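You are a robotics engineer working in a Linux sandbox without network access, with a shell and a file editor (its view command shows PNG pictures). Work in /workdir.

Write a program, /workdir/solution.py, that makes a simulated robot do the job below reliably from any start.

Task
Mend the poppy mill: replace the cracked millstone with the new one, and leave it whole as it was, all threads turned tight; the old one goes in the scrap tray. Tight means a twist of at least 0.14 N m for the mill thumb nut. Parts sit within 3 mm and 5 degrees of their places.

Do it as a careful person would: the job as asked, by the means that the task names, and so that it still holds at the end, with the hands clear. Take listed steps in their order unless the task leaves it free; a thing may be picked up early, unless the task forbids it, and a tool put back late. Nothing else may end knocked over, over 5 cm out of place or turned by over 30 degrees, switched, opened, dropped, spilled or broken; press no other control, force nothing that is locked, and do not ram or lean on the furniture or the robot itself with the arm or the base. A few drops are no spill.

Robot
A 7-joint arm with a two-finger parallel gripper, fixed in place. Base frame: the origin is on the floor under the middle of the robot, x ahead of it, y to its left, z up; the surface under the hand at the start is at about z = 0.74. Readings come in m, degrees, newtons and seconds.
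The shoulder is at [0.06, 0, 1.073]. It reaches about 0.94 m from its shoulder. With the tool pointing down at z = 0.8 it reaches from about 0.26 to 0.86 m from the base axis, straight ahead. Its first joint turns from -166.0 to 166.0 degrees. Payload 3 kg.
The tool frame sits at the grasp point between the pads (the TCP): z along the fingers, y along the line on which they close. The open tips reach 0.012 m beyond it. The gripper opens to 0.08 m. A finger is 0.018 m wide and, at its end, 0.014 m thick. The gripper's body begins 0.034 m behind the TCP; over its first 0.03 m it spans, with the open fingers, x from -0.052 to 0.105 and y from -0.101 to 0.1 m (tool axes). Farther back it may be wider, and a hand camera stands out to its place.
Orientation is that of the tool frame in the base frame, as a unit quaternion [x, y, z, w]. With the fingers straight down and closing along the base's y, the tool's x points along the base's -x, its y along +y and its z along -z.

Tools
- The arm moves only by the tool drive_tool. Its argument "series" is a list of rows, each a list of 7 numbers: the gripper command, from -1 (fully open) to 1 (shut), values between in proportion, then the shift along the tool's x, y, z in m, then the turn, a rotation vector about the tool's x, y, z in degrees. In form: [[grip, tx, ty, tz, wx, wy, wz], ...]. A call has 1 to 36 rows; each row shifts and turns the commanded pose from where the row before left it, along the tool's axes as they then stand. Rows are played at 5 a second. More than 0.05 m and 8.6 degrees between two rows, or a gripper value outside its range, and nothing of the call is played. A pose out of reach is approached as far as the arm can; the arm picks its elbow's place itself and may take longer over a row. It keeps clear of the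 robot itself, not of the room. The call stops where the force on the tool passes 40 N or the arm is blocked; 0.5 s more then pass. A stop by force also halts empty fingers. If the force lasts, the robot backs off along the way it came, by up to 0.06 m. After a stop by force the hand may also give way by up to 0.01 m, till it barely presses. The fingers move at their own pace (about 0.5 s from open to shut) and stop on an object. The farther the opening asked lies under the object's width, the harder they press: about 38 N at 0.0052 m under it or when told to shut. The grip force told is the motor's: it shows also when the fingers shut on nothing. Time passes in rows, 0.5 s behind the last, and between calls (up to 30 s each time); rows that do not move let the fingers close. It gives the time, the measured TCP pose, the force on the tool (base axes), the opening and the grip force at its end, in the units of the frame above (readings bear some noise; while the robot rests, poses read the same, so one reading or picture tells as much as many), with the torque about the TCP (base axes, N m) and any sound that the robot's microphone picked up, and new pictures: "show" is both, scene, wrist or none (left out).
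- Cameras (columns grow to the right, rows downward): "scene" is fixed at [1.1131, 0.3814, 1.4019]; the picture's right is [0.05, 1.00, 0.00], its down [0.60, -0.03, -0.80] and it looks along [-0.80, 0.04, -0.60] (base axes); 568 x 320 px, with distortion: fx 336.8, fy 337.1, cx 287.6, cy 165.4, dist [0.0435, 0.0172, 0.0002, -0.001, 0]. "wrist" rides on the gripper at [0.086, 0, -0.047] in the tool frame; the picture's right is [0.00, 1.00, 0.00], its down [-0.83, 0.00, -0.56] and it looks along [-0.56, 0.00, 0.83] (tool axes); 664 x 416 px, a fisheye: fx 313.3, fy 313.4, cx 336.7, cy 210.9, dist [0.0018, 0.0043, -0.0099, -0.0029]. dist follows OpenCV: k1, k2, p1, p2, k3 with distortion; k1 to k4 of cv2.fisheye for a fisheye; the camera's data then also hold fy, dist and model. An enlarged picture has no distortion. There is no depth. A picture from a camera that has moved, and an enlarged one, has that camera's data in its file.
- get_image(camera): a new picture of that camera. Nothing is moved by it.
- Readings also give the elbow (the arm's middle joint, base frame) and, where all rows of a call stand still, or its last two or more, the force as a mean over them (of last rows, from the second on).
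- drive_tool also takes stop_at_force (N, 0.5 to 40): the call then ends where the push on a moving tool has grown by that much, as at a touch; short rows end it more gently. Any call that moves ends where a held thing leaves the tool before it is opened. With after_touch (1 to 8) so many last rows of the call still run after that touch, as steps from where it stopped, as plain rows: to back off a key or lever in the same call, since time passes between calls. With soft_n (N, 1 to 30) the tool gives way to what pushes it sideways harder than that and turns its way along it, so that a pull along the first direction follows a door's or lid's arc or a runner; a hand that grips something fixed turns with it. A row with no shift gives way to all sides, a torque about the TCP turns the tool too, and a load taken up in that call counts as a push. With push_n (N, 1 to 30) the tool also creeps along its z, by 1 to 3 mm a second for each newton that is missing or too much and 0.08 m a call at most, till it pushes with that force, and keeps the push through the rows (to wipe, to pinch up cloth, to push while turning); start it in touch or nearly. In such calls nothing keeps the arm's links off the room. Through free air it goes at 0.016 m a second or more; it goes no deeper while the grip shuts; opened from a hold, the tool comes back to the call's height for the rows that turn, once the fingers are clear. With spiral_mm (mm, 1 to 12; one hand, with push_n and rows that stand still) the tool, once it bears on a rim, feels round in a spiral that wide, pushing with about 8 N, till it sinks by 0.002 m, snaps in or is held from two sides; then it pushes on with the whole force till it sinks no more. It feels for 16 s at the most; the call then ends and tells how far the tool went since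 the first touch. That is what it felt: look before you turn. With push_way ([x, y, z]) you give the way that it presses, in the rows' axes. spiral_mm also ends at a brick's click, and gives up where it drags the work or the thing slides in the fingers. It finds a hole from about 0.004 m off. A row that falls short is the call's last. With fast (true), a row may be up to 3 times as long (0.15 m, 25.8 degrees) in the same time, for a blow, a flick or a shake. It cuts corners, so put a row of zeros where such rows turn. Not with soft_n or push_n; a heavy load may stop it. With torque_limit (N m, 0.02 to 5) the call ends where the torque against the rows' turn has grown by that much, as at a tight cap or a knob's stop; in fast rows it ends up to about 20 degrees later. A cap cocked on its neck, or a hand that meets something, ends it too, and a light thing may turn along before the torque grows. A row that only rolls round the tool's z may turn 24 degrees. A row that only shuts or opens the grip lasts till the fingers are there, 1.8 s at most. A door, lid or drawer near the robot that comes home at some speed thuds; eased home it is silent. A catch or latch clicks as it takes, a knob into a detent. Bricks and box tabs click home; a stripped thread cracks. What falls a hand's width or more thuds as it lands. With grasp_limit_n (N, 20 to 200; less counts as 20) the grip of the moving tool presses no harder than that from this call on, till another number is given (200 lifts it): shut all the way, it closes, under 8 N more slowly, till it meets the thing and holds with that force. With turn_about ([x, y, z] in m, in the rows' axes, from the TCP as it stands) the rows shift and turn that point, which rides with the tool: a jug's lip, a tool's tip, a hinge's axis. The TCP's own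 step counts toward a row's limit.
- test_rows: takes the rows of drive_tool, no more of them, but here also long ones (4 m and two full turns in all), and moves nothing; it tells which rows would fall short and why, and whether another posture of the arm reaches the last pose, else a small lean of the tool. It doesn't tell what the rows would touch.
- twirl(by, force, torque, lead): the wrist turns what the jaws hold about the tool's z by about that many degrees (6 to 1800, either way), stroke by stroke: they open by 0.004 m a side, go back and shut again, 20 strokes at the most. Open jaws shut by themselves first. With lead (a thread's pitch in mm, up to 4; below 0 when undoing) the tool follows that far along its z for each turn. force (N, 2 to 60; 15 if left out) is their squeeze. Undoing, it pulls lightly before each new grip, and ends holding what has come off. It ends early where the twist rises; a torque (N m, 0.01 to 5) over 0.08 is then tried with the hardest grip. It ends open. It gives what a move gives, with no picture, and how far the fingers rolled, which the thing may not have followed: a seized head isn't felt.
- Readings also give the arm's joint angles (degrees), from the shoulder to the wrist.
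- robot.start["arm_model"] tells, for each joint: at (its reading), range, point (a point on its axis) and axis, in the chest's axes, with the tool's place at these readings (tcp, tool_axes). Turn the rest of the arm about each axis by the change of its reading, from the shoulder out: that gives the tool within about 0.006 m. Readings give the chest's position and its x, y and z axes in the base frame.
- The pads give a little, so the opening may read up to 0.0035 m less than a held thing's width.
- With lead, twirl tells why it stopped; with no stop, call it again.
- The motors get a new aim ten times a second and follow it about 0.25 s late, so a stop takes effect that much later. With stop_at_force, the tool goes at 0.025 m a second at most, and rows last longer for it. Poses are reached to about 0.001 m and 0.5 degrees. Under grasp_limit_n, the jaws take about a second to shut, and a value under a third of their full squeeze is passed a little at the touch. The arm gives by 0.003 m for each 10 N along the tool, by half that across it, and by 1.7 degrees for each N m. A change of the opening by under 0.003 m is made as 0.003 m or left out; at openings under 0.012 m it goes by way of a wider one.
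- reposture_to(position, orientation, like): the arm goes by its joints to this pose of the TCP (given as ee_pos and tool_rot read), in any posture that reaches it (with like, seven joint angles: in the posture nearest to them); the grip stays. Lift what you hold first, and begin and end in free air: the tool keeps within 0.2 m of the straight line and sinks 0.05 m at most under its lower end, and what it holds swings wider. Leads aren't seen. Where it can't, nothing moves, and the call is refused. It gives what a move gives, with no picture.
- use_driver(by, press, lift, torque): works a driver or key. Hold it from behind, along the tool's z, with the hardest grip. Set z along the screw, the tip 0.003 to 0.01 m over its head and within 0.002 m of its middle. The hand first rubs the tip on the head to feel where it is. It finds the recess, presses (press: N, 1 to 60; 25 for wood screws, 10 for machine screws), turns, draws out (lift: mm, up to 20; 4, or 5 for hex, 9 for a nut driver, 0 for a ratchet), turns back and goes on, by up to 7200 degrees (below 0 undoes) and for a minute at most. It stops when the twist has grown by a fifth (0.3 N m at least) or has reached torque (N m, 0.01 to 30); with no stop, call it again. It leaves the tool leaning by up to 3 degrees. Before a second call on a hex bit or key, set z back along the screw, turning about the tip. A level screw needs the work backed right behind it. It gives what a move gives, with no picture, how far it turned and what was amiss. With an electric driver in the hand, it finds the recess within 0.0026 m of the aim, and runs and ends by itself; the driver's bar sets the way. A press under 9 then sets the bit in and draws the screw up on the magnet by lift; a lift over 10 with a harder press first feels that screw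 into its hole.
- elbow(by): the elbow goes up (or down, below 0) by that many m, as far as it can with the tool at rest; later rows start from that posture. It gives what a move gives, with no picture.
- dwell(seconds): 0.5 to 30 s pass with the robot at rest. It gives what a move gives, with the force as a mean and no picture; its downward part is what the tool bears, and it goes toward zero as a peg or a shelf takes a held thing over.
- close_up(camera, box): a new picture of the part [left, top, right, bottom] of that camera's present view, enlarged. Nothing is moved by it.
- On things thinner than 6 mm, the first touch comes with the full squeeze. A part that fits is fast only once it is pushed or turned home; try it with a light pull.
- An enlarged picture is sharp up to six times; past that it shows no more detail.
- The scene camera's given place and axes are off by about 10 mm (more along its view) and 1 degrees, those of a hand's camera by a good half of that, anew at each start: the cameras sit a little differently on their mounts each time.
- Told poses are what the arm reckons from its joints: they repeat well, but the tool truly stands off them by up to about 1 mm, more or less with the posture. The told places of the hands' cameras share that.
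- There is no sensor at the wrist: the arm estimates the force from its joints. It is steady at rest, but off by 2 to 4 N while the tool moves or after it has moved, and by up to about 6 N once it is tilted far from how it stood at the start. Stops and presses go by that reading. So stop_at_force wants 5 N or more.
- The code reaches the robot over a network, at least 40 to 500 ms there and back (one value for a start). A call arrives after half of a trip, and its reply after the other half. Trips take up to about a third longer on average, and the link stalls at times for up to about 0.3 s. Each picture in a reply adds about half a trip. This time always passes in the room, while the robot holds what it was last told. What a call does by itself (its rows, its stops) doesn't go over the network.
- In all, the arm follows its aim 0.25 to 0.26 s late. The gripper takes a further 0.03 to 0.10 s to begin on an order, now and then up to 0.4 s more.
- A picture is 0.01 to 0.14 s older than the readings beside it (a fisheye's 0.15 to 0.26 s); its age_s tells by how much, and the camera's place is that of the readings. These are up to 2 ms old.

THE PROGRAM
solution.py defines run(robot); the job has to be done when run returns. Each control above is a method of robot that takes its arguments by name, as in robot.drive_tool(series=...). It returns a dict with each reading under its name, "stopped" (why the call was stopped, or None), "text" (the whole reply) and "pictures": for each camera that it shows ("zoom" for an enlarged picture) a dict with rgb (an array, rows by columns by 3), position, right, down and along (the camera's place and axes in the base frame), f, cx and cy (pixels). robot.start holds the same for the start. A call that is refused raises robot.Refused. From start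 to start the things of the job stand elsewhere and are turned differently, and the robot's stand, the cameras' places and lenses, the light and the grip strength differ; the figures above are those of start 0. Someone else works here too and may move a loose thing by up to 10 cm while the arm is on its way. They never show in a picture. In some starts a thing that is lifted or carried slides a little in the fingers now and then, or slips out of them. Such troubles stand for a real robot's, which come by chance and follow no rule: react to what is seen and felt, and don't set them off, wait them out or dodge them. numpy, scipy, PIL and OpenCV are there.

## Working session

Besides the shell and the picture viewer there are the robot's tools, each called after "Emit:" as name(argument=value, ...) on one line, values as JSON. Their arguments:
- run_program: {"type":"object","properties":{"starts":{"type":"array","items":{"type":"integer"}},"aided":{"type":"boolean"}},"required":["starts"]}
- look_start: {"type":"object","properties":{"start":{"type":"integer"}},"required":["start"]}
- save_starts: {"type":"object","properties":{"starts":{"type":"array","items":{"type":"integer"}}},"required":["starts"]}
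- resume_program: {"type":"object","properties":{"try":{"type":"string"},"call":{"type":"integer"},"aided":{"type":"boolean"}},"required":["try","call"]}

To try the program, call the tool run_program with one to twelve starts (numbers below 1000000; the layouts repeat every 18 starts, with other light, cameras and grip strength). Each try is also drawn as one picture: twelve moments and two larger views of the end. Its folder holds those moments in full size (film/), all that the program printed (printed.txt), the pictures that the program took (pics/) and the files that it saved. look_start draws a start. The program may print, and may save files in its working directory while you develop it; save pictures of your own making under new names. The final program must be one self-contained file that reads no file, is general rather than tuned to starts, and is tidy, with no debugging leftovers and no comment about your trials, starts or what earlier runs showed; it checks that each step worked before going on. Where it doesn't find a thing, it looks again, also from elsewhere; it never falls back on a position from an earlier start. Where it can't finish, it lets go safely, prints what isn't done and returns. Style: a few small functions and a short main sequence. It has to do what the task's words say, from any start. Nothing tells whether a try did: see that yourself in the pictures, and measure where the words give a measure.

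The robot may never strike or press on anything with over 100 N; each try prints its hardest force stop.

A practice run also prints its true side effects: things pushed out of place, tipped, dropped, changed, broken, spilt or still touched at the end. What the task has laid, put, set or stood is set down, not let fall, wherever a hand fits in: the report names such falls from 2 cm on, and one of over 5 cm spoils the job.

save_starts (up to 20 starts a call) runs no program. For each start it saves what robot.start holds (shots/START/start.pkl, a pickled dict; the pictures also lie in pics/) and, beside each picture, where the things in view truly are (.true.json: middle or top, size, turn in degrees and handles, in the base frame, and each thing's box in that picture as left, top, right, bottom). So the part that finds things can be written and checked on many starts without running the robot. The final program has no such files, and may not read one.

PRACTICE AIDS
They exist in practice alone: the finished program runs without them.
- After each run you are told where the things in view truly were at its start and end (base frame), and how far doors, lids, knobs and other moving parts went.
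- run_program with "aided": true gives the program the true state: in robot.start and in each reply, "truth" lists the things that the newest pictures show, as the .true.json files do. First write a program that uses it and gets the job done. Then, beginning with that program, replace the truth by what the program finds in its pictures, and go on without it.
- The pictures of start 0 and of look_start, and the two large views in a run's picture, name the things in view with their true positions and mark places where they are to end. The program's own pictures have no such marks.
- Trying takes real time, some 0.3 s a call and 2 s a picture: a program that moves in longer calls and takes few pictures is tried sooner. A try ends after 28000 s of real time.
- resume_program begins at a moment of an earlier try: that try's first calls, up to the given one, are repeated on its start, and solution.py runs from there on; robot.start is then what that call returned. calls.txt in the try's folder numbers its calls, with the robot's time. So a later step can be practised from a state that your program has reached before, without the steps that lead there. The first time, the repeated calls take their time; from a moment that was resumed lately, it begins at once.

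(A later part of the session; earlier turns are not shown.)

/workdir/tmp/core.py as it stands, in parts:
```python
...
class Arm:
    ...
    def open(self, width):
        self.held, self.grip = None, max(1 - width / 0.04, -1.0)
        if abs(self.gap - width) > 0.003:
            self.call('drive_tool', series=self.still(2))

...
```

Emit:
run_program(starts=[0,1])

```text
start 0: the program ran to its end; ended at 589 s after 266 calls; force stops 0; side effects: none; picture: runs/009_start0/film.png
truly, at the start (base frame, m): poppy mill middle [0.259, 0.457, 0.82], turned -45.0 degrees; new millstone middle [0.033, 0.386, 0.765], turned 5.0 degrees; brass seed cup middle [0.259, 0.457, 0.853], turned -45.0 degrees; mill crank middle [0.289, 0.443, 0.889], turned -25.0 degrees; mill thumb nut middle [0.259, 0.457, 0.893], turned -45.0 degrees; cracked millstone middle [0.259, 0.457, 0.815], turned -45.0 degrees; scrap top [0.617, 0.476, 0.744], turned -15.0 degrees; poppy mill leaflet middle [0.228, 0.725, 0.873], turned 12.0 degrees; small wooden tray middle [0.033, 0.386, 0.746], turned 5.0 degrees
truly, at the end (base frame, m): poppy mill middle [0.259, 0.457, 0.82], turned -45.0 degrees; new millstone middle [0.26, 0.457, 0.815], turned 6.0 degrees; brass seed cup middle [0.26, 0.457, 0.853], turned -126.0 degrees; mill crank middle [0.288, 0.442, 0.888], turned -27.0 degrees; mill thumb nut middle [-0.082, 0.521, 0.748], turned -46.0 degrees; cracked millstone middle [0.615, 0.473, 0.765], turned -46.0 degrees; scrap top [0.617, 0.476, 0.744], turned -15.0 degrees; poppy mill leaflet middle [0.228, 0.725, 0.873], turned 12.0 degrees; small wooden tray middle [0.033, 0.386, 0.746], turned 5.0 degrees; scrap tray middle [0.617, 0.476, 0.751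], turned -15.0 degrees
truly, parts that move: sliding patio door slides from 0 (shut) to 950 (open) mm: 950 at the start, 950 to 950 on the way, 950 at the end
EXC <run_path>.Trouble: the crank is not on its seat

start 1: the program ran to its end; ended at 595 s after 233 calls; force stops 0; side effects: none; picture: runs/009_start1/film.png
truly, at the start (base frame, m): poppy mill middle [0.363, 0.504, 0.82], turned -22.0 degrees; new millstone middle [0.049, 0.629, 0.765], turned 4.0 degrees; brass seed cup middle [0.363, 0.504, 0.853], turned -22.0 degrees; mill crank middle [0.396, 0.503, 0.889], turned -2.0 degrees; mill thumb nut middle [0.363, 0.504, 0.893], turned -22.0 degrees; cracked millstone middle [0.363, 0.504, 0.815], turned -22.0 degrees; scrap top [0.616, 0.45, 0.744], turned 27.0 degrees
truly, at the end (base frame, m): poppy mill middle [0.363, 0.504, 0.82], turned -22.0 degrees; new millstone middle [0.363, 0.504, 0.815], turned 4.0 degrees; brass seed cup middle [0.364, 0.505, 0.853], turned -78.0 degrees; mill crank middle [0.396, 0.508, 0.888], turned 6.0 degrees; mill thumb nut middle [0.162, 0.465, 0.748], turned 95.0 degrees; cracked millstone middle [0.616, 0.448, 0.765], turned -21.0 degrees; scrap top [0.616, 0.451, 0.744], turned 27.0 degrees; poppy mill leaflet middle [0.458, 0.774, 0.873], turned -13.0 degrees; scrap tray middle [0.616, 0.451, 0.751], turned 27.0 degrees; small wooden tray middle [0.048, 0.628, 0.746], turned 4.0 degrees
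truly, parts that move: sliding patio door slides from 0 (shut) to 950 (open) mm: 950 at the start, 950 to 950 on the way, 950 at the end
EXC <run_path>.Trouble: the crank is not on its seat
```

```bash
cd /workdir && cut -c1-230 runs/009_start0/log.txt | head -150
```

```text
>> survey
#1 t3.0 drive_tool {'series': 12} p[0.1595, 0.3876, 1.2203] h-104.3 l14.9 gap0.08 F[-1.9, 0.7, 1.2] T[-0.16, -0.17, 0.14] q[83.0, -19.0, -6.0, 114.0, -2.0, 99.0, 2.0] 
#2 get_image {'camera': 'wrist'}
#3 close_up {'camera': 'wrist', 'box': [218.0, 140.0, 350.0, 272.0]}
  -- locate n8 r0.0688 near[0.2615, 0.4476, 0.74] reach0.015 -> [0.2568, 0.4417, 0.7557] ax[-0.1, 0.5] share 0.40 [0.2s]
#4 close_up {'camera': 'wrist', 'box': [328.0, 53.0, 466.0, 191.0]}
  -- locate n8 r0.0688 near[0.0605, 0.3636, 0.74] reach0.015 -> [0.0454, 0.3725, 0.7424] ax[0.5, 0.0] share 0.12 [0.2s]
#5 close_up {'camera': 'wrist', 'box': [357.0, 69.0, 491.0, 203.0]}
  -- locate n8 r0.0688 near[0.0245, 0.3936, 0.74] reach0.015 -> [0.0182, 0.3871, 0.7251] ax[0.1, 0.0] share 0.06 [0.2s]
#6 close_up {'camera': 'wrist', 'box': [81.0, 195.0, 193.0, 307.0]}
  -- locate n8 r0.0688 near[0.5795, 0.4596, 0.74] reach0.015 -> [0.5846, 0.4613, 0.7329] ax[-0.2, 0.5] share 0.14 [0.2s]
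#7 t6.6 drive_tool {'series': 5} p[0.1827, 0.4848, 1.2196] h-104.5 l14.9 gap0.08 F[-1.1, -0.9, 1.0] T[0.05, 0.12, 0.12] q[82.0, -1.0, -6.0, 95.0, -0.0, 100.0, 0.0] 
#8 get_image {'camera': 'wrist'}
#9 close_up {'camera': 'wrist', 'box': [211.0, 73.0, 349.0, 211.0]}
  -- locate n8 r0.0688 near[0.2607, 0.4458, 0.74] reach0.015 -> [0.2599, 0.4467, 0.7456] ax[-0.1, 0.3] share 0.85 [0.2s]
#10 t9.5 drive_tool {'series': 7} p[0.0615, 0.3484, 1.2208] h-90.2 l15.0 gap0.08 F[0.6, 0.7, 0.7] T[-0.25, 0.2, 0.15] q[89.0, -27.0, 1.0, 122.0, 0.0, 100.0, -0.0] 
#11 get_image {'camera': 'wrist'}
#12 t12.2 drive_tool {'series': 10} p[0.32, 0.234, 1.2196] h-137.9 l15.2 gap0.08 F[-2.0, 1.3, -1.5] T[-0.36, 0.04, 0.14] q[68.0, -29.0, -19.0, 122.0, -7.0, 101.0, 9.0] 
#13 get_image {'camera': 'wrist'}
#14 t14.1 drive_tool {'series': 6} p[0.2024, 0.3195, 1.2205] h-114.2 l15.2 gap0.08 F[-0.7, -0.6, -1.2] T[-0.2, -0.01, 0.14] q[79.0, -28.0, -10.0, 122.0, -3.0, 101.0, 5.0] 
#15 get_image {'camera': 'wrist'}
#16 t15.6 drive_tool {'series': 4} p[0.2237, 0.3654, 1.22] h-113.7 l14.9 gap0.08 F[-0.4, -2.2, 0.0] T[0.26, -0.01, 0.09] q[79.0, -19.0, -11.0, 114.0, -2.0, 99.0, 3.0] 
#17 get_image {'camera': 'wrist'}
#18 close_up {'camera': 'wrist', 'box': [268.0, 143.0, 400.0, 275.0]}
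  -- locate n8 r0.0688 near[0.2597, 0.4464, 0.74] reach0.015 -> [0.2577, 0.4427, 0.7528] ax[-0.1, 0.5] share 0.46 [0.2s]
#19 t18.7 drive_tool {'series': 8} p[0.2585, 0.4422, 1.0001] h-114.2 l-0.0 gap0.08 F[0.4, -0.2, -0.9] T[-0.1, 0.05, 0.11] q[76.0, -6.0, -10.0, 136.0, -2.0, 49.0, 1.0] 
#20 t19.7 dwell {'seconds': 0.5} p[0.2585, 0.4423, 1.0003] h-114.2 l-0.0 gap0.08 F[0.5, -0.3, -1.0] T[-0.08, 0.07, 0.11] q[76.0, -6.0, -10.0, 136.0, -2.0, 49.0, 1.0] 
#21 close_up {'camera': 'wrist', 'box': [217.0, 16.0, 461.0, 260.0]}
#22 t22.9 drive_tool {'series': 12} p[0.2577, 0.4427, 0.9505] h165.9 l0.0 gap0.08 F[-1.6, 0.8, 0.5] T[-0.2, -0.14, 0.12] q[71.0, -0.0, -5.0, 139.0, 0.0, 42.0, 80.0] 
#23 t23.9 dwell {'seconds': 0.5} p[0.2577, 0.4427, 0.9506] h165.9 l0.0 gap0.08 F[-1.6, 1.0, 0.6] T[-0.19, -0.13, 0.13] q[71.0, -0.0, -5.0, 139.0, 0.0, 42.0, 80.0] 
#24 close_up {'camera': 'wrist', 'box': [185.0, 16.0, 485.0, 316.0]}
#25 t27.6 drive_tool {'series': 15} p[0.2573, 0.4427, 0.9505] h-94.3 l0.3 gap0.08 F[-0.1, -0.1, 0.1] T[-0.21, 0.13, 0.19] q[68.0, -0.0, -3.0, 139.0, 0.0, 42.0, -20.0] 
#26 t28.7 dwell {'seconds': 0.5} p[0.2573, 0.4427, 0.9505] h-94.3 l0.3 gap0.08 F[-0.1, 0.1, -0.2] T[-0.24, 0.12, 0.18] q[68.0, -0.0, -3.0, 139.0, 0.0, 42.0, -20.0] 
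#27 close_up {'camera': 'wrist', 'box': [184.0, 17.0, 484.0, 317.0]}
#28 t32.2 drive_tool {'series': 14} p[0.2576, 0.4431, 0.9504] h-3.6 l0.3 gap0.08 F[0.2, -0.3, -0.7] T[-0.06, 0.13, 0.14] q[66.0, -1.0, -1.0, 139.0, -0.0, 41.0, -110.0] 
#29 t33.3 dwell {'seconds': 0.5} p[0.2576, 0.4431, 0.9503] h-3.7 l0.3 gap0.08 F[0.0, -0.5, -0.6] T[-0.03, 0.11, 0.12] q[66.0, -1.0, -1.0, 139.0, -0.0, 41.0, -110.0] 
#30 close_up {'camera': 'wrist', 'box': [188.0, 17.0, 488.0, 317.0]}
#31 t35.7 drive_tool {'series': 8} p[0.2582, 0.442, 0.9704] h-4.3 l44.9 gap0.08 F[-0.6, 0.6, -1.7] T[-0.1, -0.42, 0.22] q[69.0, -1.0, 9.0, 140.0, -61.0, 53.0, -54.0] 
#32 t36.8 dwell {'seconds': 0.5} p[0.2582, 0.442, 0.9703] h-4.3 l44.8 gap0.08 F[-0.9, 0.9, -1.6] T[-0.12, -0.45, 0.22] q[69.0, -1.0, 9.0, 140.0, -61.0, 53.0, -54.0] 
#33 close_up {'camera': 'wrist', 'box': [215.0, 175.0, 455.0, 415.0]}
  -- locate n8 r0.0688 near[0.2577, 0.4427, 0.7528] reach0.03 -> [0.2582, 0.4468, 0.7425] ax[0.0, 0.2] share 0.68 [0.3s]
  -- locate n8 r0.0688 near[0.2577, 0.4427, 0.7528] reach0.03 -> [0.2459, 0.456, 0.7456] ax[-0.0, 0.2] share 0.35 [0.3s]
  -- locate n8 r0.0688 near[0.2577, 0.4427, 0.7528] reach0.03 -> [0.2612, 0.444, 0.7453] ax[-0.3, 0.0] share 0.30 [0.3s]
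  -- locate n8 r0.0688 near[0.2577, 0.4427, 0.7528] reach0.03 -> [0.2703, 0.4588, 0.744] ax[-0.5, -0.0] share 0.40 [0.3s]
  -- locate n8 r0.0688 near[0.2577, 0.4427, 0.7528] reach0.03 -> [0.2646, 0.4603, 0.7475] ax[-0.2, -0.2] share 0.86 [0.3s]
  -- calibrate [0.2588, 0.4568, 0.7405] mount [-0.008, 0.0025, 0.0019, -0.0024, -0.0039, -0.0036] [1.7s]
  -- crank_heading 335.41277805300143 [0.4s]
  -- find_scrap_tray [0.6148, 0.4728, 0.744] [0.1s]
>> transfer thumb nut table
>> rest
#34 t41.5 drive_tool {'series': 8} p[0.2589, 0.4564, 1.0197] h-4.1 l-0.0 gap0.08 F[-0.4, -0.1, 1.1] T[-0.03, 0.02, 0.16] q[67.0, -5.0, -1.0, 133.0, 0.0, 52.0, -110.0] 
>> pick thumb nut table
>> reach_for thumb nut table
#35 t43.5 drive_tool {'series': 2} p[0.2588, 0.4564, 1.0197] h-4.1 l-0.0 gap0.0509 F[-0.4, -0.3, 1.0] T[-0.01, 0.0, 0.16] q[67.0, -5.0, -1.0, 133.0, 0.0, 52.0, -109.0] 
#36 t49.1 drive_tool {'series': 25} p[0.2586, 0.4567, 0.9688] h176.6 l0.1 gap0.0509 F[-0.7, 0.4, 1.2] T[-0.21, -0.04, 0.16] q[59.0, -0.0, 7.0, 135.0, 0.0, 45.0, 70.0] 
#37 t50.2 drive_tool {'series': 3} p[0.2587, 0.4569, 0.9358] h176.4 l-0.2 gap0.0509 F[0.6, -0.4, -0.2] T[-0.13, 0.05, 0.0] q[59.0, 3.0, 8.0, 137.0, -1.0, 40.0, 71.0] 
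#38 close_up {'camera': 'wrist', 'box': [149.0, 0.0, 511.0, 362.0]}
  -- locate n8 r0.0688 near[0.2588, 0.4568, 0.7405] reach0.012 -> [0.2589, 0.4566, 0.7403] ax[0.1, 0.0] share 0.59 [0.1s]
#39 close_up {'camera': 'wrist', 'box': [256.0, 197.0, 396.0, 337.0]}
  -- locate n2 r0.0139 near[0.2589, 0.4566, 0.8855] reach0.004 -> [0.2591, 0.4567, 0.8854] ax[0.2, 0.2] share 0.88 [0.2s]
#40 t51.9 drive_tool {'series': 3} p[0.2588, 0.4568, 0.9359] h176.4 l0.3 gap0.0509 F[0.6, -0.4, -0.4] T[-0.13, 0.1, 0.02] q[59.0, 3.0, 8.0, 137.0, -0.0, 40.0, 70.0] 
#41 t54.7 drive_tool {'series': 11, 'stop_at_force': 10} p[0.259, 0.4564, 0.9] h176.4 l-0.2 gap0.0509 F[-0.9, 0.1, 0.6] T[-0.13, -0.14, 0.06] q[59.0, 8.0, 8.0, 138.0, -2.0, 35.0, 72.0] 
#42 t55.9 drive_tool {'series': 2} p[0.259, 0.4569, 0.9001] h176.6 l-0.2 gap0.0287 F[-1.3, 0.1, 0.4] T[-0.18, -0.25, 0.12] q[59.0, 8.0, 8.0, 138.0, -2.0, 35.0, 72.0] 
>> unscrew
#43 t128.6 twirl {'by': -900, 'force': 20, 'lead': -1.25} p[0.2591, 0.4568, 0.9037] h-2.9 l1.0 gap0.0448 F[0.7, -0.7, 1.7] T[0.0, 0.02, 0.13] q[16.0, 11.0, 49.0, 138.0, -16.0, 36.0, -99.0] 
   TEXT  
#44 t129.4 elbow {'by': 0.2} p[0.2592, 0.4568, 0.9037] h-2.9 l1.0 gap0.0448 F[0.8, -0.5, 1.4] T[-0.02, 0.04, 0.13] q[16.0, 11.0, 49.0, 138.0, -16.0, 36.0, -99.0] 
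#45 t192.2 twirl {'by': -900, 'force': 20, 'lead': -1.25} p[0.259, 0.457, 0.9071] h118.4 l-0.1 gap0.0446 F[-1.7, -0.8, -0.3] T[-0.02, -0.12, 0.13] q[-6.0, 22.0, 71.0, 136.0, -32.0, 41.0, -209.0] 
   TEXT  
#46 t193.0 elbow {'by': 0.2} p[0.259, 0.457, 0.9071] h118.4 l-0.1 gap0.0446 F[-1.7, -1.1, 0.0] T[0.01, -0.12, 0.16] q[-6.0, 22.0, 71.0, 136.0, -32.0, 41.0, -209.0] 
#47 t236.7 twirl {'by': -900, 'force': 20, 'lead': -1.25} p[0.2591, 0.457, 0.9136] h118.6 l0.0 gap0.0287 F[0.3, 0.8, -0.3] T[-0.24, 0.05, 0.02] q[-10.0, 27.0, 76.0, 135.0, -38.0, 45.0, -206.0] STOP it has come off its thread and i
   TEXT  
#48 t238.2 drive_tool {'series': 2} p[0.259, 0.457, 0.9135] h118.6 l0.0 gap0.0287 F[0.4, 1.1, -0.2] T[-0.25, 0.04, 0.02] q[-10.0, 27.0, 76.0, 135.0, -38.0, 45.0, -206.0] 
#49 t240.4 drive_tool {'series': 8, 'stop_at_force': 20} p[0.2594, 0.4571, 0.9363] h118.6 l-0.0 gap0.0287 F[-1.2, 1.3, -2.4] T[-0.2, -0.11, 0.1] q[-17.0, 35.0, 85.0, 133.0, -45.0, 53.0, -200.0] 
>> set_down thumb nut table
>> carry thumb nut table
#50 t244.7 drive_tool {'series': 18} p[-0.0811, 0.5213, 0.9339] h-1.0 l0.3 gap0.0285 F[-0.6, -2.6, -0.4] T[0.14, -0.1, -0.01] q[46.0, 19.0, 60.0, 127.0, -23.0, 45.0, -57.0] 
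#51 t246.7 drive_tool {'series': 7} p[-0.0818, 0.521, 0.81] h-1.6 l-0.3 gap0.0285 F[-0.3, 0.4, -0.2] T[-0.02, 0.05, 0.03] q[60.0, 34.0, 42.0, 126.0, -42.0, 34.0, -45.0] 
>> see_held thumb nut
#52 close_up {'camera': 'wrist', 'box': [216.0, 197.0, 434.0, 415.0]}
  -- locate n2 r0.0139 near[-0.0818, 0.521, 0.7955] reach0.01 -> [-0.0813, 0.521, 0.7922] ax[0.5, 0.3] share 0.95 [0.1s]
#53 t248.1 drive_tool {'series': 3} p[-0.0818, 0.5222, 0.81] h-1.6 l0.3 gap0.0285 F[0.3, 0.7, 0.3] T[0.03, 0.02, 0.0] q[61.0, 34.0, 42.0, 126.0, -42.0, 35.0, -44.0] 
#54 t249.2 drive_tool {'series': 3} p[-0.0818, 0.5222, 0.81] h-1.6 l0.3 gap0.0285 F[0.1, 0.7, 0.4] T[0.03, 0.01, -0.03] q[61.0, 34.0, 42.0, 126.0, -42.0, 35.0, -44.0] 
#55 t250.4 drive_tool {'series': 3} p[-0.0818, 0.5222, 0.81] h-1.6 l0.3 gap0.0285 F[0.2, 0.5, 0.4] T[0.05, 0.03, -0.02] q[61.0, 34.0, 42.0, 126.0, -42.0, 35.0, -44.0] 
#56 t251.6 drive_tool {'series': 3} p[-0.0818, 0.5213, 0.8096] h-1.1 l0.3 gap0.0285 F[0.3, 1.7, 0.3] T[-0.31, 0.01, -0.03] q[61.0, 34.0, 42.0, 126.0, -43.0, 34.0, -44.0] 
#57 t255.3 drive_tool {'series': 18, 'stop_at_force': 6} p[-0.0828, 0.5211, 0.7583] h-1.1 l-0.3 gap0.0285 F[0.0, 0.3, 0.6] T[-0.17, 0.06, 0.12] q[65.0, 41.0, 36.0, 123.0, -48.0, 31.0, -41.0] STOP stopped in row 16: the force on th
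>> let_go thumb nut
#58 t256.5 drive_tool {'series': 2} p[-0.0819, 0.5211, 0.7583] h-1.1 l-0.3 gap0.0505 F[0.4, 1.2, -0.1] T[-0.26, 0.02, 0.07] q[65.0, 41.0, 36.0, 123.0, -48.0, 31.0, -41.0] 
#59 t260.6 drive_tool {'series': 18, 'stop_at_force': 15} p[-0.0825, 0.5213, 0.8175] h-1.6 l-0.2 gap0.0505 F[1.3, 0.0, 0.2] T[-0.01, 0.22, 0.12] q[59.0, 34.0, 43.0, 126.0, -41.0, 35.0, -45.0] 
#60 close_up {'camera': 'wrist', 'box': [250.0, 144.0, 408.0, 302.0]}
  -- locate n2 r0.0139 near[-0.0823, 0.5211, 0.742] reach0.012 -> [-0.0821, 0.521, 0.741] ax[0.0, -0.0] share 0.93 [0.1s]
>> transfer crank table
>> rest
#61 t262.6 drive_tool {'series': 6} p[-0.083, 0.5214, 0.9696] h-1.6 l-0.3 gap0.0505 F[0.9, 0.2, 1.6] T[-0.16, -0.03, 0.07] q[41.0, 14.0, 65.0, 126.0, -17.0, 49.0, -61.0] 
#62 t265.4 drive_tool {'series': 11} p[0.2596, 0.458, 1.0213] h-1.4 l0.1 gap0.0505 F[-1.4, 0.4, 0.0] T[-0.13, -0.13, 0.06] q[17.0, -7.0, 49.0, 132.0, 7.0, 53.0, -117.0] 
#63 t266.3 elbow {'by': 0.2} p[0.2594, 0.4581, 1.0213] h-1.4 l0.1 gap0.0505 F[-1.5, 0.4, 0.0] T[-0.12, -0.16, 0.05] q[17.0, -7.0, 49.0, 132.0, 7.0, 53.0, -117.0] 
>> pick crank table
>> reach_for crank table
#64 t268.3 drive_tool {'series': 2} p[0.2594, 0.4581, 1.0213] h-1.4 l0.1 gap0.0454 F[-1.5, 0.3, 0.0] T[-0.13, -0.14, 0.06] q[17.0, -7.0, 49.0, 132.0, 7.0, 53.0, -117.0] 
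#65 t274.1 drive_tool {'series': 26} p[0.2596, 0.4562, 0.9708] h171.5 l-0.2 gap0.0454 F[-0.7, 0.9, 1.4] T[-0.23, -0.05, 0.08] q[1.0, -1.0, 65.0, 135.0, 1.0, 45.0, 74.0] 
#66 t275.3 drive_tool {'series': 3} p[0.2585, 0.4567, 0.9365] h171.5 l0.3 gap0.0454 F[0.4, -1.3, 0.9] T[0.15, 0.09, 0.13] q[3.0, 7.0, 64.0, 137.0, -9.0, 40.0, 82.0] 
#67 close_up {'camera': 'wrist', 'box': [150.0, 0.0, 508.0, 358.0]}
  -- locate n9 r0.0688 near[0.2589, 0.4566, 0.7405] reach0.012 -> [0.2553, 0.4584, 0.7404] ax[0.4, -0.3] share 0.30 [0.1s]
#68 get_image {'camera': 'wrist'}
#69 close_up {'camera': 'wrist', 'box': [144.0, 0.0, 514.0, 370.0]}
  -- locate n9 r0.0688 near[0.2589, 0.4566, 0.7405] reach0.015 -> [0.2552, 0.4581, 0.7403] ax[0.3, -0.2] share 0.33 [0.1s]
#70 close_up {'camera': 'wrist', 'box': [248.0, 171.0, 492.0, 415.0]}
  -- locate n9 r0.0688 near[0.3969, 0.4686, 0.7405] reach0.015 -> [0.3901, 0.4635, 0.7401] ax[-0.2, -0.0] share 0.08 [0.1s]
#71 close_up {'camera': 'wrist', 'box': [235.0, 151.0, 499.0, 415.0]}
  -- locate n9 r0.0688 near[0.3729, 0.4686, 0.7405] reach0.015 -> [0.3877, 0.4631, 0.7411] ax[-0.2, -0.1] share 0.10 [0.1s]
#72 close_up {'camera': 'wrist', 'box': [337.0, 131.0, 603.0, 397.0]}
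  -- locate n9 r0.0688 near[0.3519, 0.5496, 0.7405] reach0.015 -> [0.3372, 0.5617, 0.7402] ax[0.1, 0.2] share 0.07 [0.1s]
>> search crank
>> rest
#73 t277.7 drive_tool {'series': 3} p[0.2583, 0.4568, 0.9705] h171.5 l0.2 gap0.0454 F[-0.6, 1.2, -1.0] T[-0.12, 0.0, 0.0] q[0.0, -1.0, 66.0, 135.0, 2.0, 46.0, 74.0] 
#74 t279.0 drive_tool {'series': 4} p[0.259, 0.4562, 1.0203] h171.4 l-0.2 gap0.0454 F[-1.6, 1.0, -0.1] T[-0.17, -0.1, 0.06] q[1.0, -12.0, 64.0, 132.0, 13.0, 53.0, 65.0] 
#75 t280.6 elbow {'by': 0.2} p[0.2581, 0.4567, 1.0201] h171.5 l-0.2 gap0.0454 F[-1.5, 1.9, -0.5] T[-0.23, -0.07, -0.01] q[36.0, -6.0, 30.0, 133.0, 4.0, 52.0, 72.0] 
#76 close_up {'camera': 'wrist', 'box': [205.0, 0.0, 455.0, 250.0]}
  -- locate n9 r0.0688 near[0.2589, 0.4566, 0.7405] reach0.012 -> [0.2581, 0.4569, 0.7404] ax[0.2, 0.1] share 0.68 [0.1s]
#77 close_up {'camera': 'wrist', 'box': [274.0, 95.0, 386.0, 207.0]}
  -- locate n2 r0.012 near[0.2581, 0.4569, 0.8713] reach0.004 -> [0.2604, 0.4568, 0.8692] ax[3.3, -2.3] share 0.59 [0.1s]
#78 close_up {'camera': 'wrist', 'box': [192.0, 15.0, 468.0, 291.0]}
  -- crank_heading 336.10892033000346 [0.1s]
#79 t283.5 drive_tool {'series': 4} p[0.2587, 0.4569, 0.9703] h171.9 l0.1 gap0.0454 F[-2.2, -0.2, 1.6] T[0.03, -0.28, 0.12] q[36.0, -0.0, 31.0, 135.0, 1.0, 45.0, 74.0] 
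#80 t284.7 drive_tool {'series': 3} p[0.2583, 0.4559, 0.9362] h171.9 l0.1 gap0.0454 F[-0.4, 0.7, 1.1] T[-0.17, -0.01, 0.01] q[36.0, 4.0, 31.0, 137.0, -3.0, 40.0, 76.0] 
#81 close_up {'camera': 'wrist', 'box': [152.0, 0.0, 512.0, 360.0]}
  -- locate n9 r0.0688 near[0.2581, 0.4569, 0.7405] reach0.012 -> [0.2583, 0.457, 0.7407] ax[-0.8, -0.1] share 0.35 [0.1s]
#82 get_image {'camera': 'wrist'}
#83 close_up {'camera': 'wrist', 'box': [146.0, 0.0, 518.0, 372.0]}
  -- locate n9 r0.0688 near[0.2581, 0.4569, 0.7405] reach0.015 -> [0.2585, 0.4569, 0.7403] ax[-0.8, 0.1] share 0.37 [0.1s]
#84 close_up {'camera': 'wrist', 'box': [248.0, 169.0, 494.0, 415.0]}
  -- locate n9 r0.0688 near[0.3961, 0.4689, 0.7405] reach0.015 -> [0.3889, 0.4635, 0.7399] ax[0.0, -0.0] share 0.10 [0.1s]
#85 close_up {'camera': 'wrist', 'box': [237.0, 151.0, 501.0, 415.0]}
  -- locate n9 r0.0688 near[0.3721, 0.4689, 0.7405] reach0.015 -> [0.3846, 0.4615, 0.7402] ax[0.2, 0.2] share 0.07 [0.1s]
#86 close_up {'camera': 'wrist', 'box': [57.0, 165.0, 295.0, 403.0]}
  -- locate n9 r0.0688 near[0.3421, 0.3129, 0.7405] reach0.015 -> [0.3442, 0.3128, 0.7403] ax[-0.1, -0.1] share 0.09 [0.1s]
>> search crank
>> rest
#87 t287.1 drive_tool {'series': 3} p[0.2579, 0.4563, 0.9705] h171.9 l0.1 gap0.0454 F[-1.3, 0.9, -0.2] T[-0.13, -0.14, 0.04] q[36.0, -1.0, 31.0, 136.0, 1.0, 45.0, 74.0] 
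#88 t288.5 drive_tool {'series': 4} p[0.2577, 0.4572, 1.0201] h172.0 l0.1 gap0.0454 F[-1.2, -0.6, 1.9] T[0.03, -0.2, 0.22] q[36.0, -6.0, 30.0, 132.0, 4.0, 53.0, 72.0] 
#89 t289.4 elbow {'by': 0.2} p[0.2577, 0.4572, 1.02] h172.0 l0.1 gap0.0454 F[-0.9, -0.3, 1.9] T[0.0, -0.16, 0.22] q[36.0, -6.0, 30.0, 132.0, 4.0, 53.0, 72.0] 
#90 close_up {'camera': 'wrist', 'box': [206.0, 0.0, 456.0, 250.0]}
  -- locate n9 r0.0688 near[0.2581, 0.4569, 0.7405] reach0.012 -> [0.2588, 0.4569, 0.7407] ax[0.1, 0.1] share 0.68 [0.1s]
#91 close_up {'camera': 'wrist', 'box': [274.0, 96.0, 386.0, 208.0]}
  -- locate n2 r0.012 near[0.2588, 0.4569, 0.8692] reach0.004 -> [0.2621, 0.4565, 0.8653] ax[0.8, -1.2] share 0.47 [0.1s]
#92 close_up {'camera': 'wrist', 'box': [195.0, 18.0, 465.0, 288.0]}
  -- crank_heading 336.7211356768261 [0.2s]
#93 t292.3 drive_tool {'series': 4} p[0.2592, 0.4568, 0.9705] h172.7 l-0.2 gap0.0454 F[-1.7, 0.7, 1.5] T[-0.09, -0.11, 0.0] q[35.0, -1.0, 31.0, 135.0, 0.0, 45.0, 74.0] 
#94 t293.5 drive_tool {'series': 3} p[0.2584, 0.4567, 0.9359] h173.1 l-0.0 gap0.0454 F[0.2, 1.0, 0.8] T[-0.13, -0.01, 0.21] q[36.0, 4.0, 31.0, 137.0, -3.0, 40.0, 76.0] 
#95 close_up {'camera': 'wrist', 'box': [151.0, 0.0, 511.0, 360.0]}
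```

View /workdir/runs/009_start0/film.png

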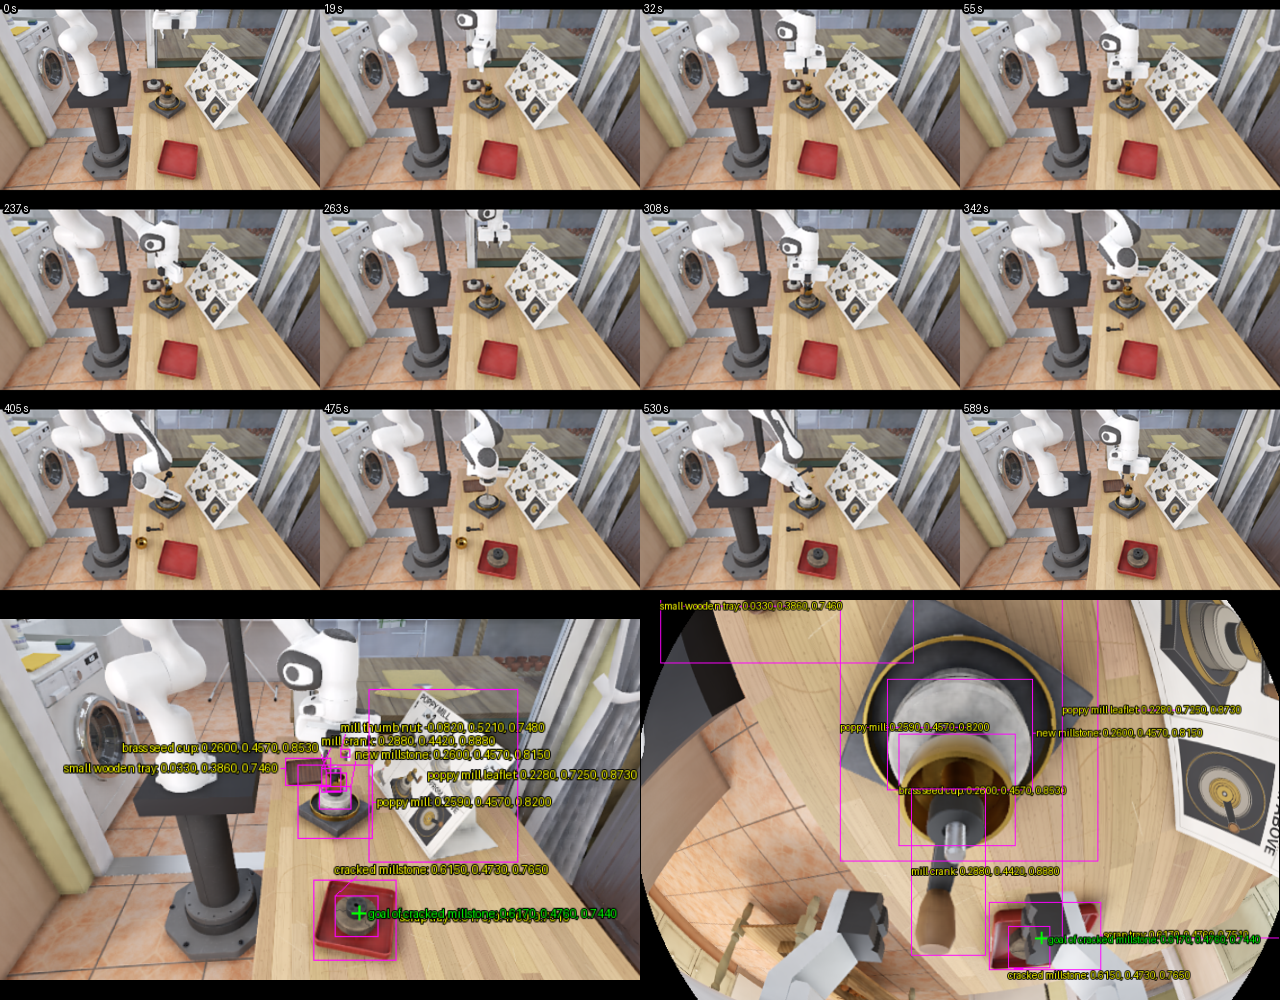

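```bash
cd /workdir && cat > tmp/v.py <<'EOF'
import sys,re
# compact log viewer: v.py RUN [from_call] [to_call] [mode]
run=sys.argv[1]; a=int(sys.argv[2]) if len(sys.argv)>2 else 0; b=int(sys.argv[3]) if len(sys.argv)>3 else 9999
mode=sys.argv[4] if len(sys.argv)>4 else 'n'
n=0
for l in open(f'/workdir/runs/{run}/log.txt'):
    l=l.rstrip()
    m=re.match(r'#(\d+)',l)
    if m: n=int(m.group(1))
    if not a<=n<=b: continue
    if m:
        if 'close_up' in l or 'get_image' in l: continue
        if mode=='s' and not any(k in l for k in ('STOP','spiral','twirl','RAISED','elbow')): continue
        l=l.replace("drive_tool {'series': ","d").replace("'stop_at_force': ","sf").replace("}","").replace(", ",",").replace(".0,",",").replace(".0]","]").replace("'","")
        l=re.sub(r'STOP stopped in row \d+: the force on the tool changed.*','TOUCH',l)
        if mode!='f': l=re.sub(r' T\[[^\]]*\]','',l)
        if mode=='n' : l=re.sub(r' q\[[^\]]*\]','',l)
    else:
        if mode=='s' and l.startswith('>>') and 'transfer' not in l: continue
        l=re.sub(r' \[\d+\.\ds\]$','',l).replace(', ',',').replace('  -- locate',f'  L{n}')
        l=re.sub(r' near\[[^\]]*\] reach\S+','',l)
    print(l[:260])
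EOF
python tmp/v.py 009_start0 96 266 s
```

```text
  L96 n2 r0.012 -> [0.2586,0.4572,0.8708] ax[5.0,-2.1] share 0.48
  -- crank_heading 335.3371614988031
  L111 n2 r0.012 -> [0.431,0.3621,0.7912] ax[-0.4,4.2] share 0.62
#113 t323.8 d18,sf6 p[0.4365,0.3497,0.7561] h-67.5 l-4.2 gap0.0219 F[0.3,0.8,0.9] q[22,32,17,132,-18,16,-59] TOUCH
  L116 n2 r0.012 -> [0.4356,0.3517,0.7399] ax[-0.0,-0.1] share 0.68
  -- crank_heading 450.97804513239026
>> transfer seed cup table
#120 t334.5 elbow {by: 0.2 p[0.2589,0.4567,1.02] h-67.4 l-0.2 gap0.0458 F[-1.5,-0.6,-1.1] q[22,-7,44,132,6,53,-51]
  L124 n6 r0.0688 -> [0.2588,0.4572,0.7401] ax[0.1,-0.0] share 0.78
  L125 n5 r0.0268 -> [0.2591,0.4572,0.8364] ax[-0.1,0.0] share 0.94
  L139 n5 r0.0268 -> [0.5341,0.3215,0.7955] ax[0.4,0.5] share 0.96
#144 t379.0 d19,sf6 p[0.5335,0.3215,0.7694] h92.9 l50.5 gap0.0528 F[-2.8,-0.8,1.2] q[1,40,26,121,81,32,32] TOUCH
  L147 n5 r0.0268 -> [0.5336,0.3209,0.7406] ax[0.1,0.0] share 1.00
>> transfer cracked millstone scrap
#150 t390.1 elbow {by: 0.2 p[0.2604,0.4584,1.0206] h152.9 l0.1 gap0.0749 F[0.5,-1.4,1] q[19,-7,46,132,6,53,89]
  L154 n3 r0.0688 -> [0.2589,0.4572,0.7402] ax[0.1,-0.1] share 0.98
  L155 n3 r0.0439 -> [0.2591,0.4571,0.7937] ax[-0.3,0.2] share 0.84
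  -- find_scrap_tray [0.6068,0.4808,0.744]
  L167 n3 r0.0439 -> [0.6144,0.4715,0.7994] ax[-0.2,0.2] share 0.72
#172 t432.6 d19,sf6 p[0.6149,0.473,0.7822] h140.8 l50.2 gap0.0414 F[-2.7,-0.4,-3.8] q[19,74,20,51,27,79,58] TOUCH
  L175 n3 r0.0439 -> [0.6149,0.4731,0.7437] ax[-0.1,0.2] share 0.89
>> transfer new millstone mill
#178 t443.6 elbow {by: 0.2 p[0.2597,0.4568,1.0195] h160.8 l-0.2 gap0.0635 F[-0.7,1.2,0.8] q[36,-6,30,132,3,53,83]
  L181 n3 r0.0439 -> [0.0328,0.3859,0.744] ax[0.1,-0.0] share 0.86
  L193 n3 r0.0688 -> [0.2588,0.4573,0.7403] ax[0.1,0.0] share 0.71
  L195 n3 r0.0439 -> [0.2578,0.4575,0.918] ax[1.1,-0.1] share 0.61
#199 t481.7 d32,sf8 p[0.259,0.4578,0.8339] h173.1 l49.0 gap0.0409 F[-4.4,-1.3,-1.6] q[39,30,15,119,38,65,34] TOUCH
  L202 n3 r0.0688 -> [0.2592,0.4575,0.7404] ax[-0.6,-0.2] share 0.93
  L203 n3 r0.0439 -> [0.2592,0.4577,0.7943] ax[0.1,0.1] share 0.87
>> transfer seed cup mill
#206 t495.2 elbow {by: 0.2 p[0.2594,0.4579,1.0201] h173.0 l0.2 gap0.0629 F[-1.9,0.8,0.5] q[44,-5,22,132,3,52,71]
  L210 n5 r0.0268 -> [0.5334,0.321,0.7407] ax[0.0,0.0] share 0.99
  L220 n6 r0.0688 -> [0.2594,0.4571,0.74] ax[0.4,0.3] share 0.75
  L222 n5 r0.0268 -> [0.2598,0.458,0.9213] ax[0.0,0.1] share 0.95
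#227 t530.2 d21,sf8 p[0.2597,0.4564,0.8655] h100.6 l50.1 gap0.0521 F[-2.3,-0.4,0.5] q[40,12,22,142,119,29,27] TOUCH
  L230 n6 r0.0688 -> [0.2586,0.4569,0.7402] ax[0.3,0.7] share 0.79
  L231 n5 r0.0268 -> [0.2595,0.4567,0.8368] ax[0.0,0.1] share 0.94
>> transfer crank mill
#234 t542.4 elbow {by: 0.2 p[0.2596,0.4577,1.0209] h160.7 l-0.2 gap0.075 F[-0.9,-0.2,0.2] q[36,-5,30,132,3,53,83]
  L238 n2 r0.012 -> [0.4358,0.3517,0.7394] ax[-0.0,-0.1] share 0.64
  -- crank_heading 450.85050786695047
  L250 n9 r0.0688 -> [0.2585,0.4569,0.7403] ax[0.3,-0.1] share 0.66
  L251 n2 r0.012 -> [0.2599,0.4571,0.9201] ax[0.2,-0.6] share 0.79
#256 t575.6 d12,sf8 p[0.2565,0.458,0.9161] h163.3 l-0.4 gap0.023 F[-0.7,-0.3,2] q[44,6,23,137,-4,37,87] TOUCH
#257 t581.5 d5,push_n: 10,push_way: [0.01,0,1],spiral_mm: 4 p[0.2598,0.4566,0.8849] h163.4 l-0.1 gap0.023 F[-0.1,0.9,1.2] q[44,10,22,138,-7,33,88] STOP stopped in row 5: it sank and bears again,or is held from two sides; the commanded pose is now the measured 
   TEXT
  L261 n9 r0.0688 -> [0.2579,0.457,0.7404] ax[-0.5,0.5] share 0.37
  L263 n9 r0.0688 -> [0.2576,0.4572,0.7406] ax[-0.4,0.5] share 0.37
  L264 n9 r0.0688 -> [0.1516,0.3757,0.7401] ax[0.0,0.0] share 0.10
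  L265 n9 r0.0688 -> [0.1495,0.3308,0.7404] ax[-0.0,0.2] share 0.10
  L266 n9 r0.0688 -> [0.3399,0.5702,0.7404] ax[-0.1,0.0] share 0.11
Traceback (most recent call last):
  File "solution.py",line 986,in run
    _run(_Proxy(robot))
    ~~~~^^^^^^^^^^^^^^^
  File "solution.py",line 894,in run
    job.transfer(part,goal)
    ~~~~~~~~~~~~^^^^^^^^^^^^
  File "solution.py",line 970,in wrapped_fn
    return fn(self,*a,**k)
  File "solution.py",line 881,in transfer
    self.put_on(part)
    ~~~~~~~~~~~^^^^^^
  File "solution.py",line 970,in wrapped_fn
    return fn(self,*a,**k)
  File "solution.py",line 867,in put_on
    raise Trouble(f'the {part.name} is not on its seat')
<run_path>.Trouble: the crank is not on its seat

END
```

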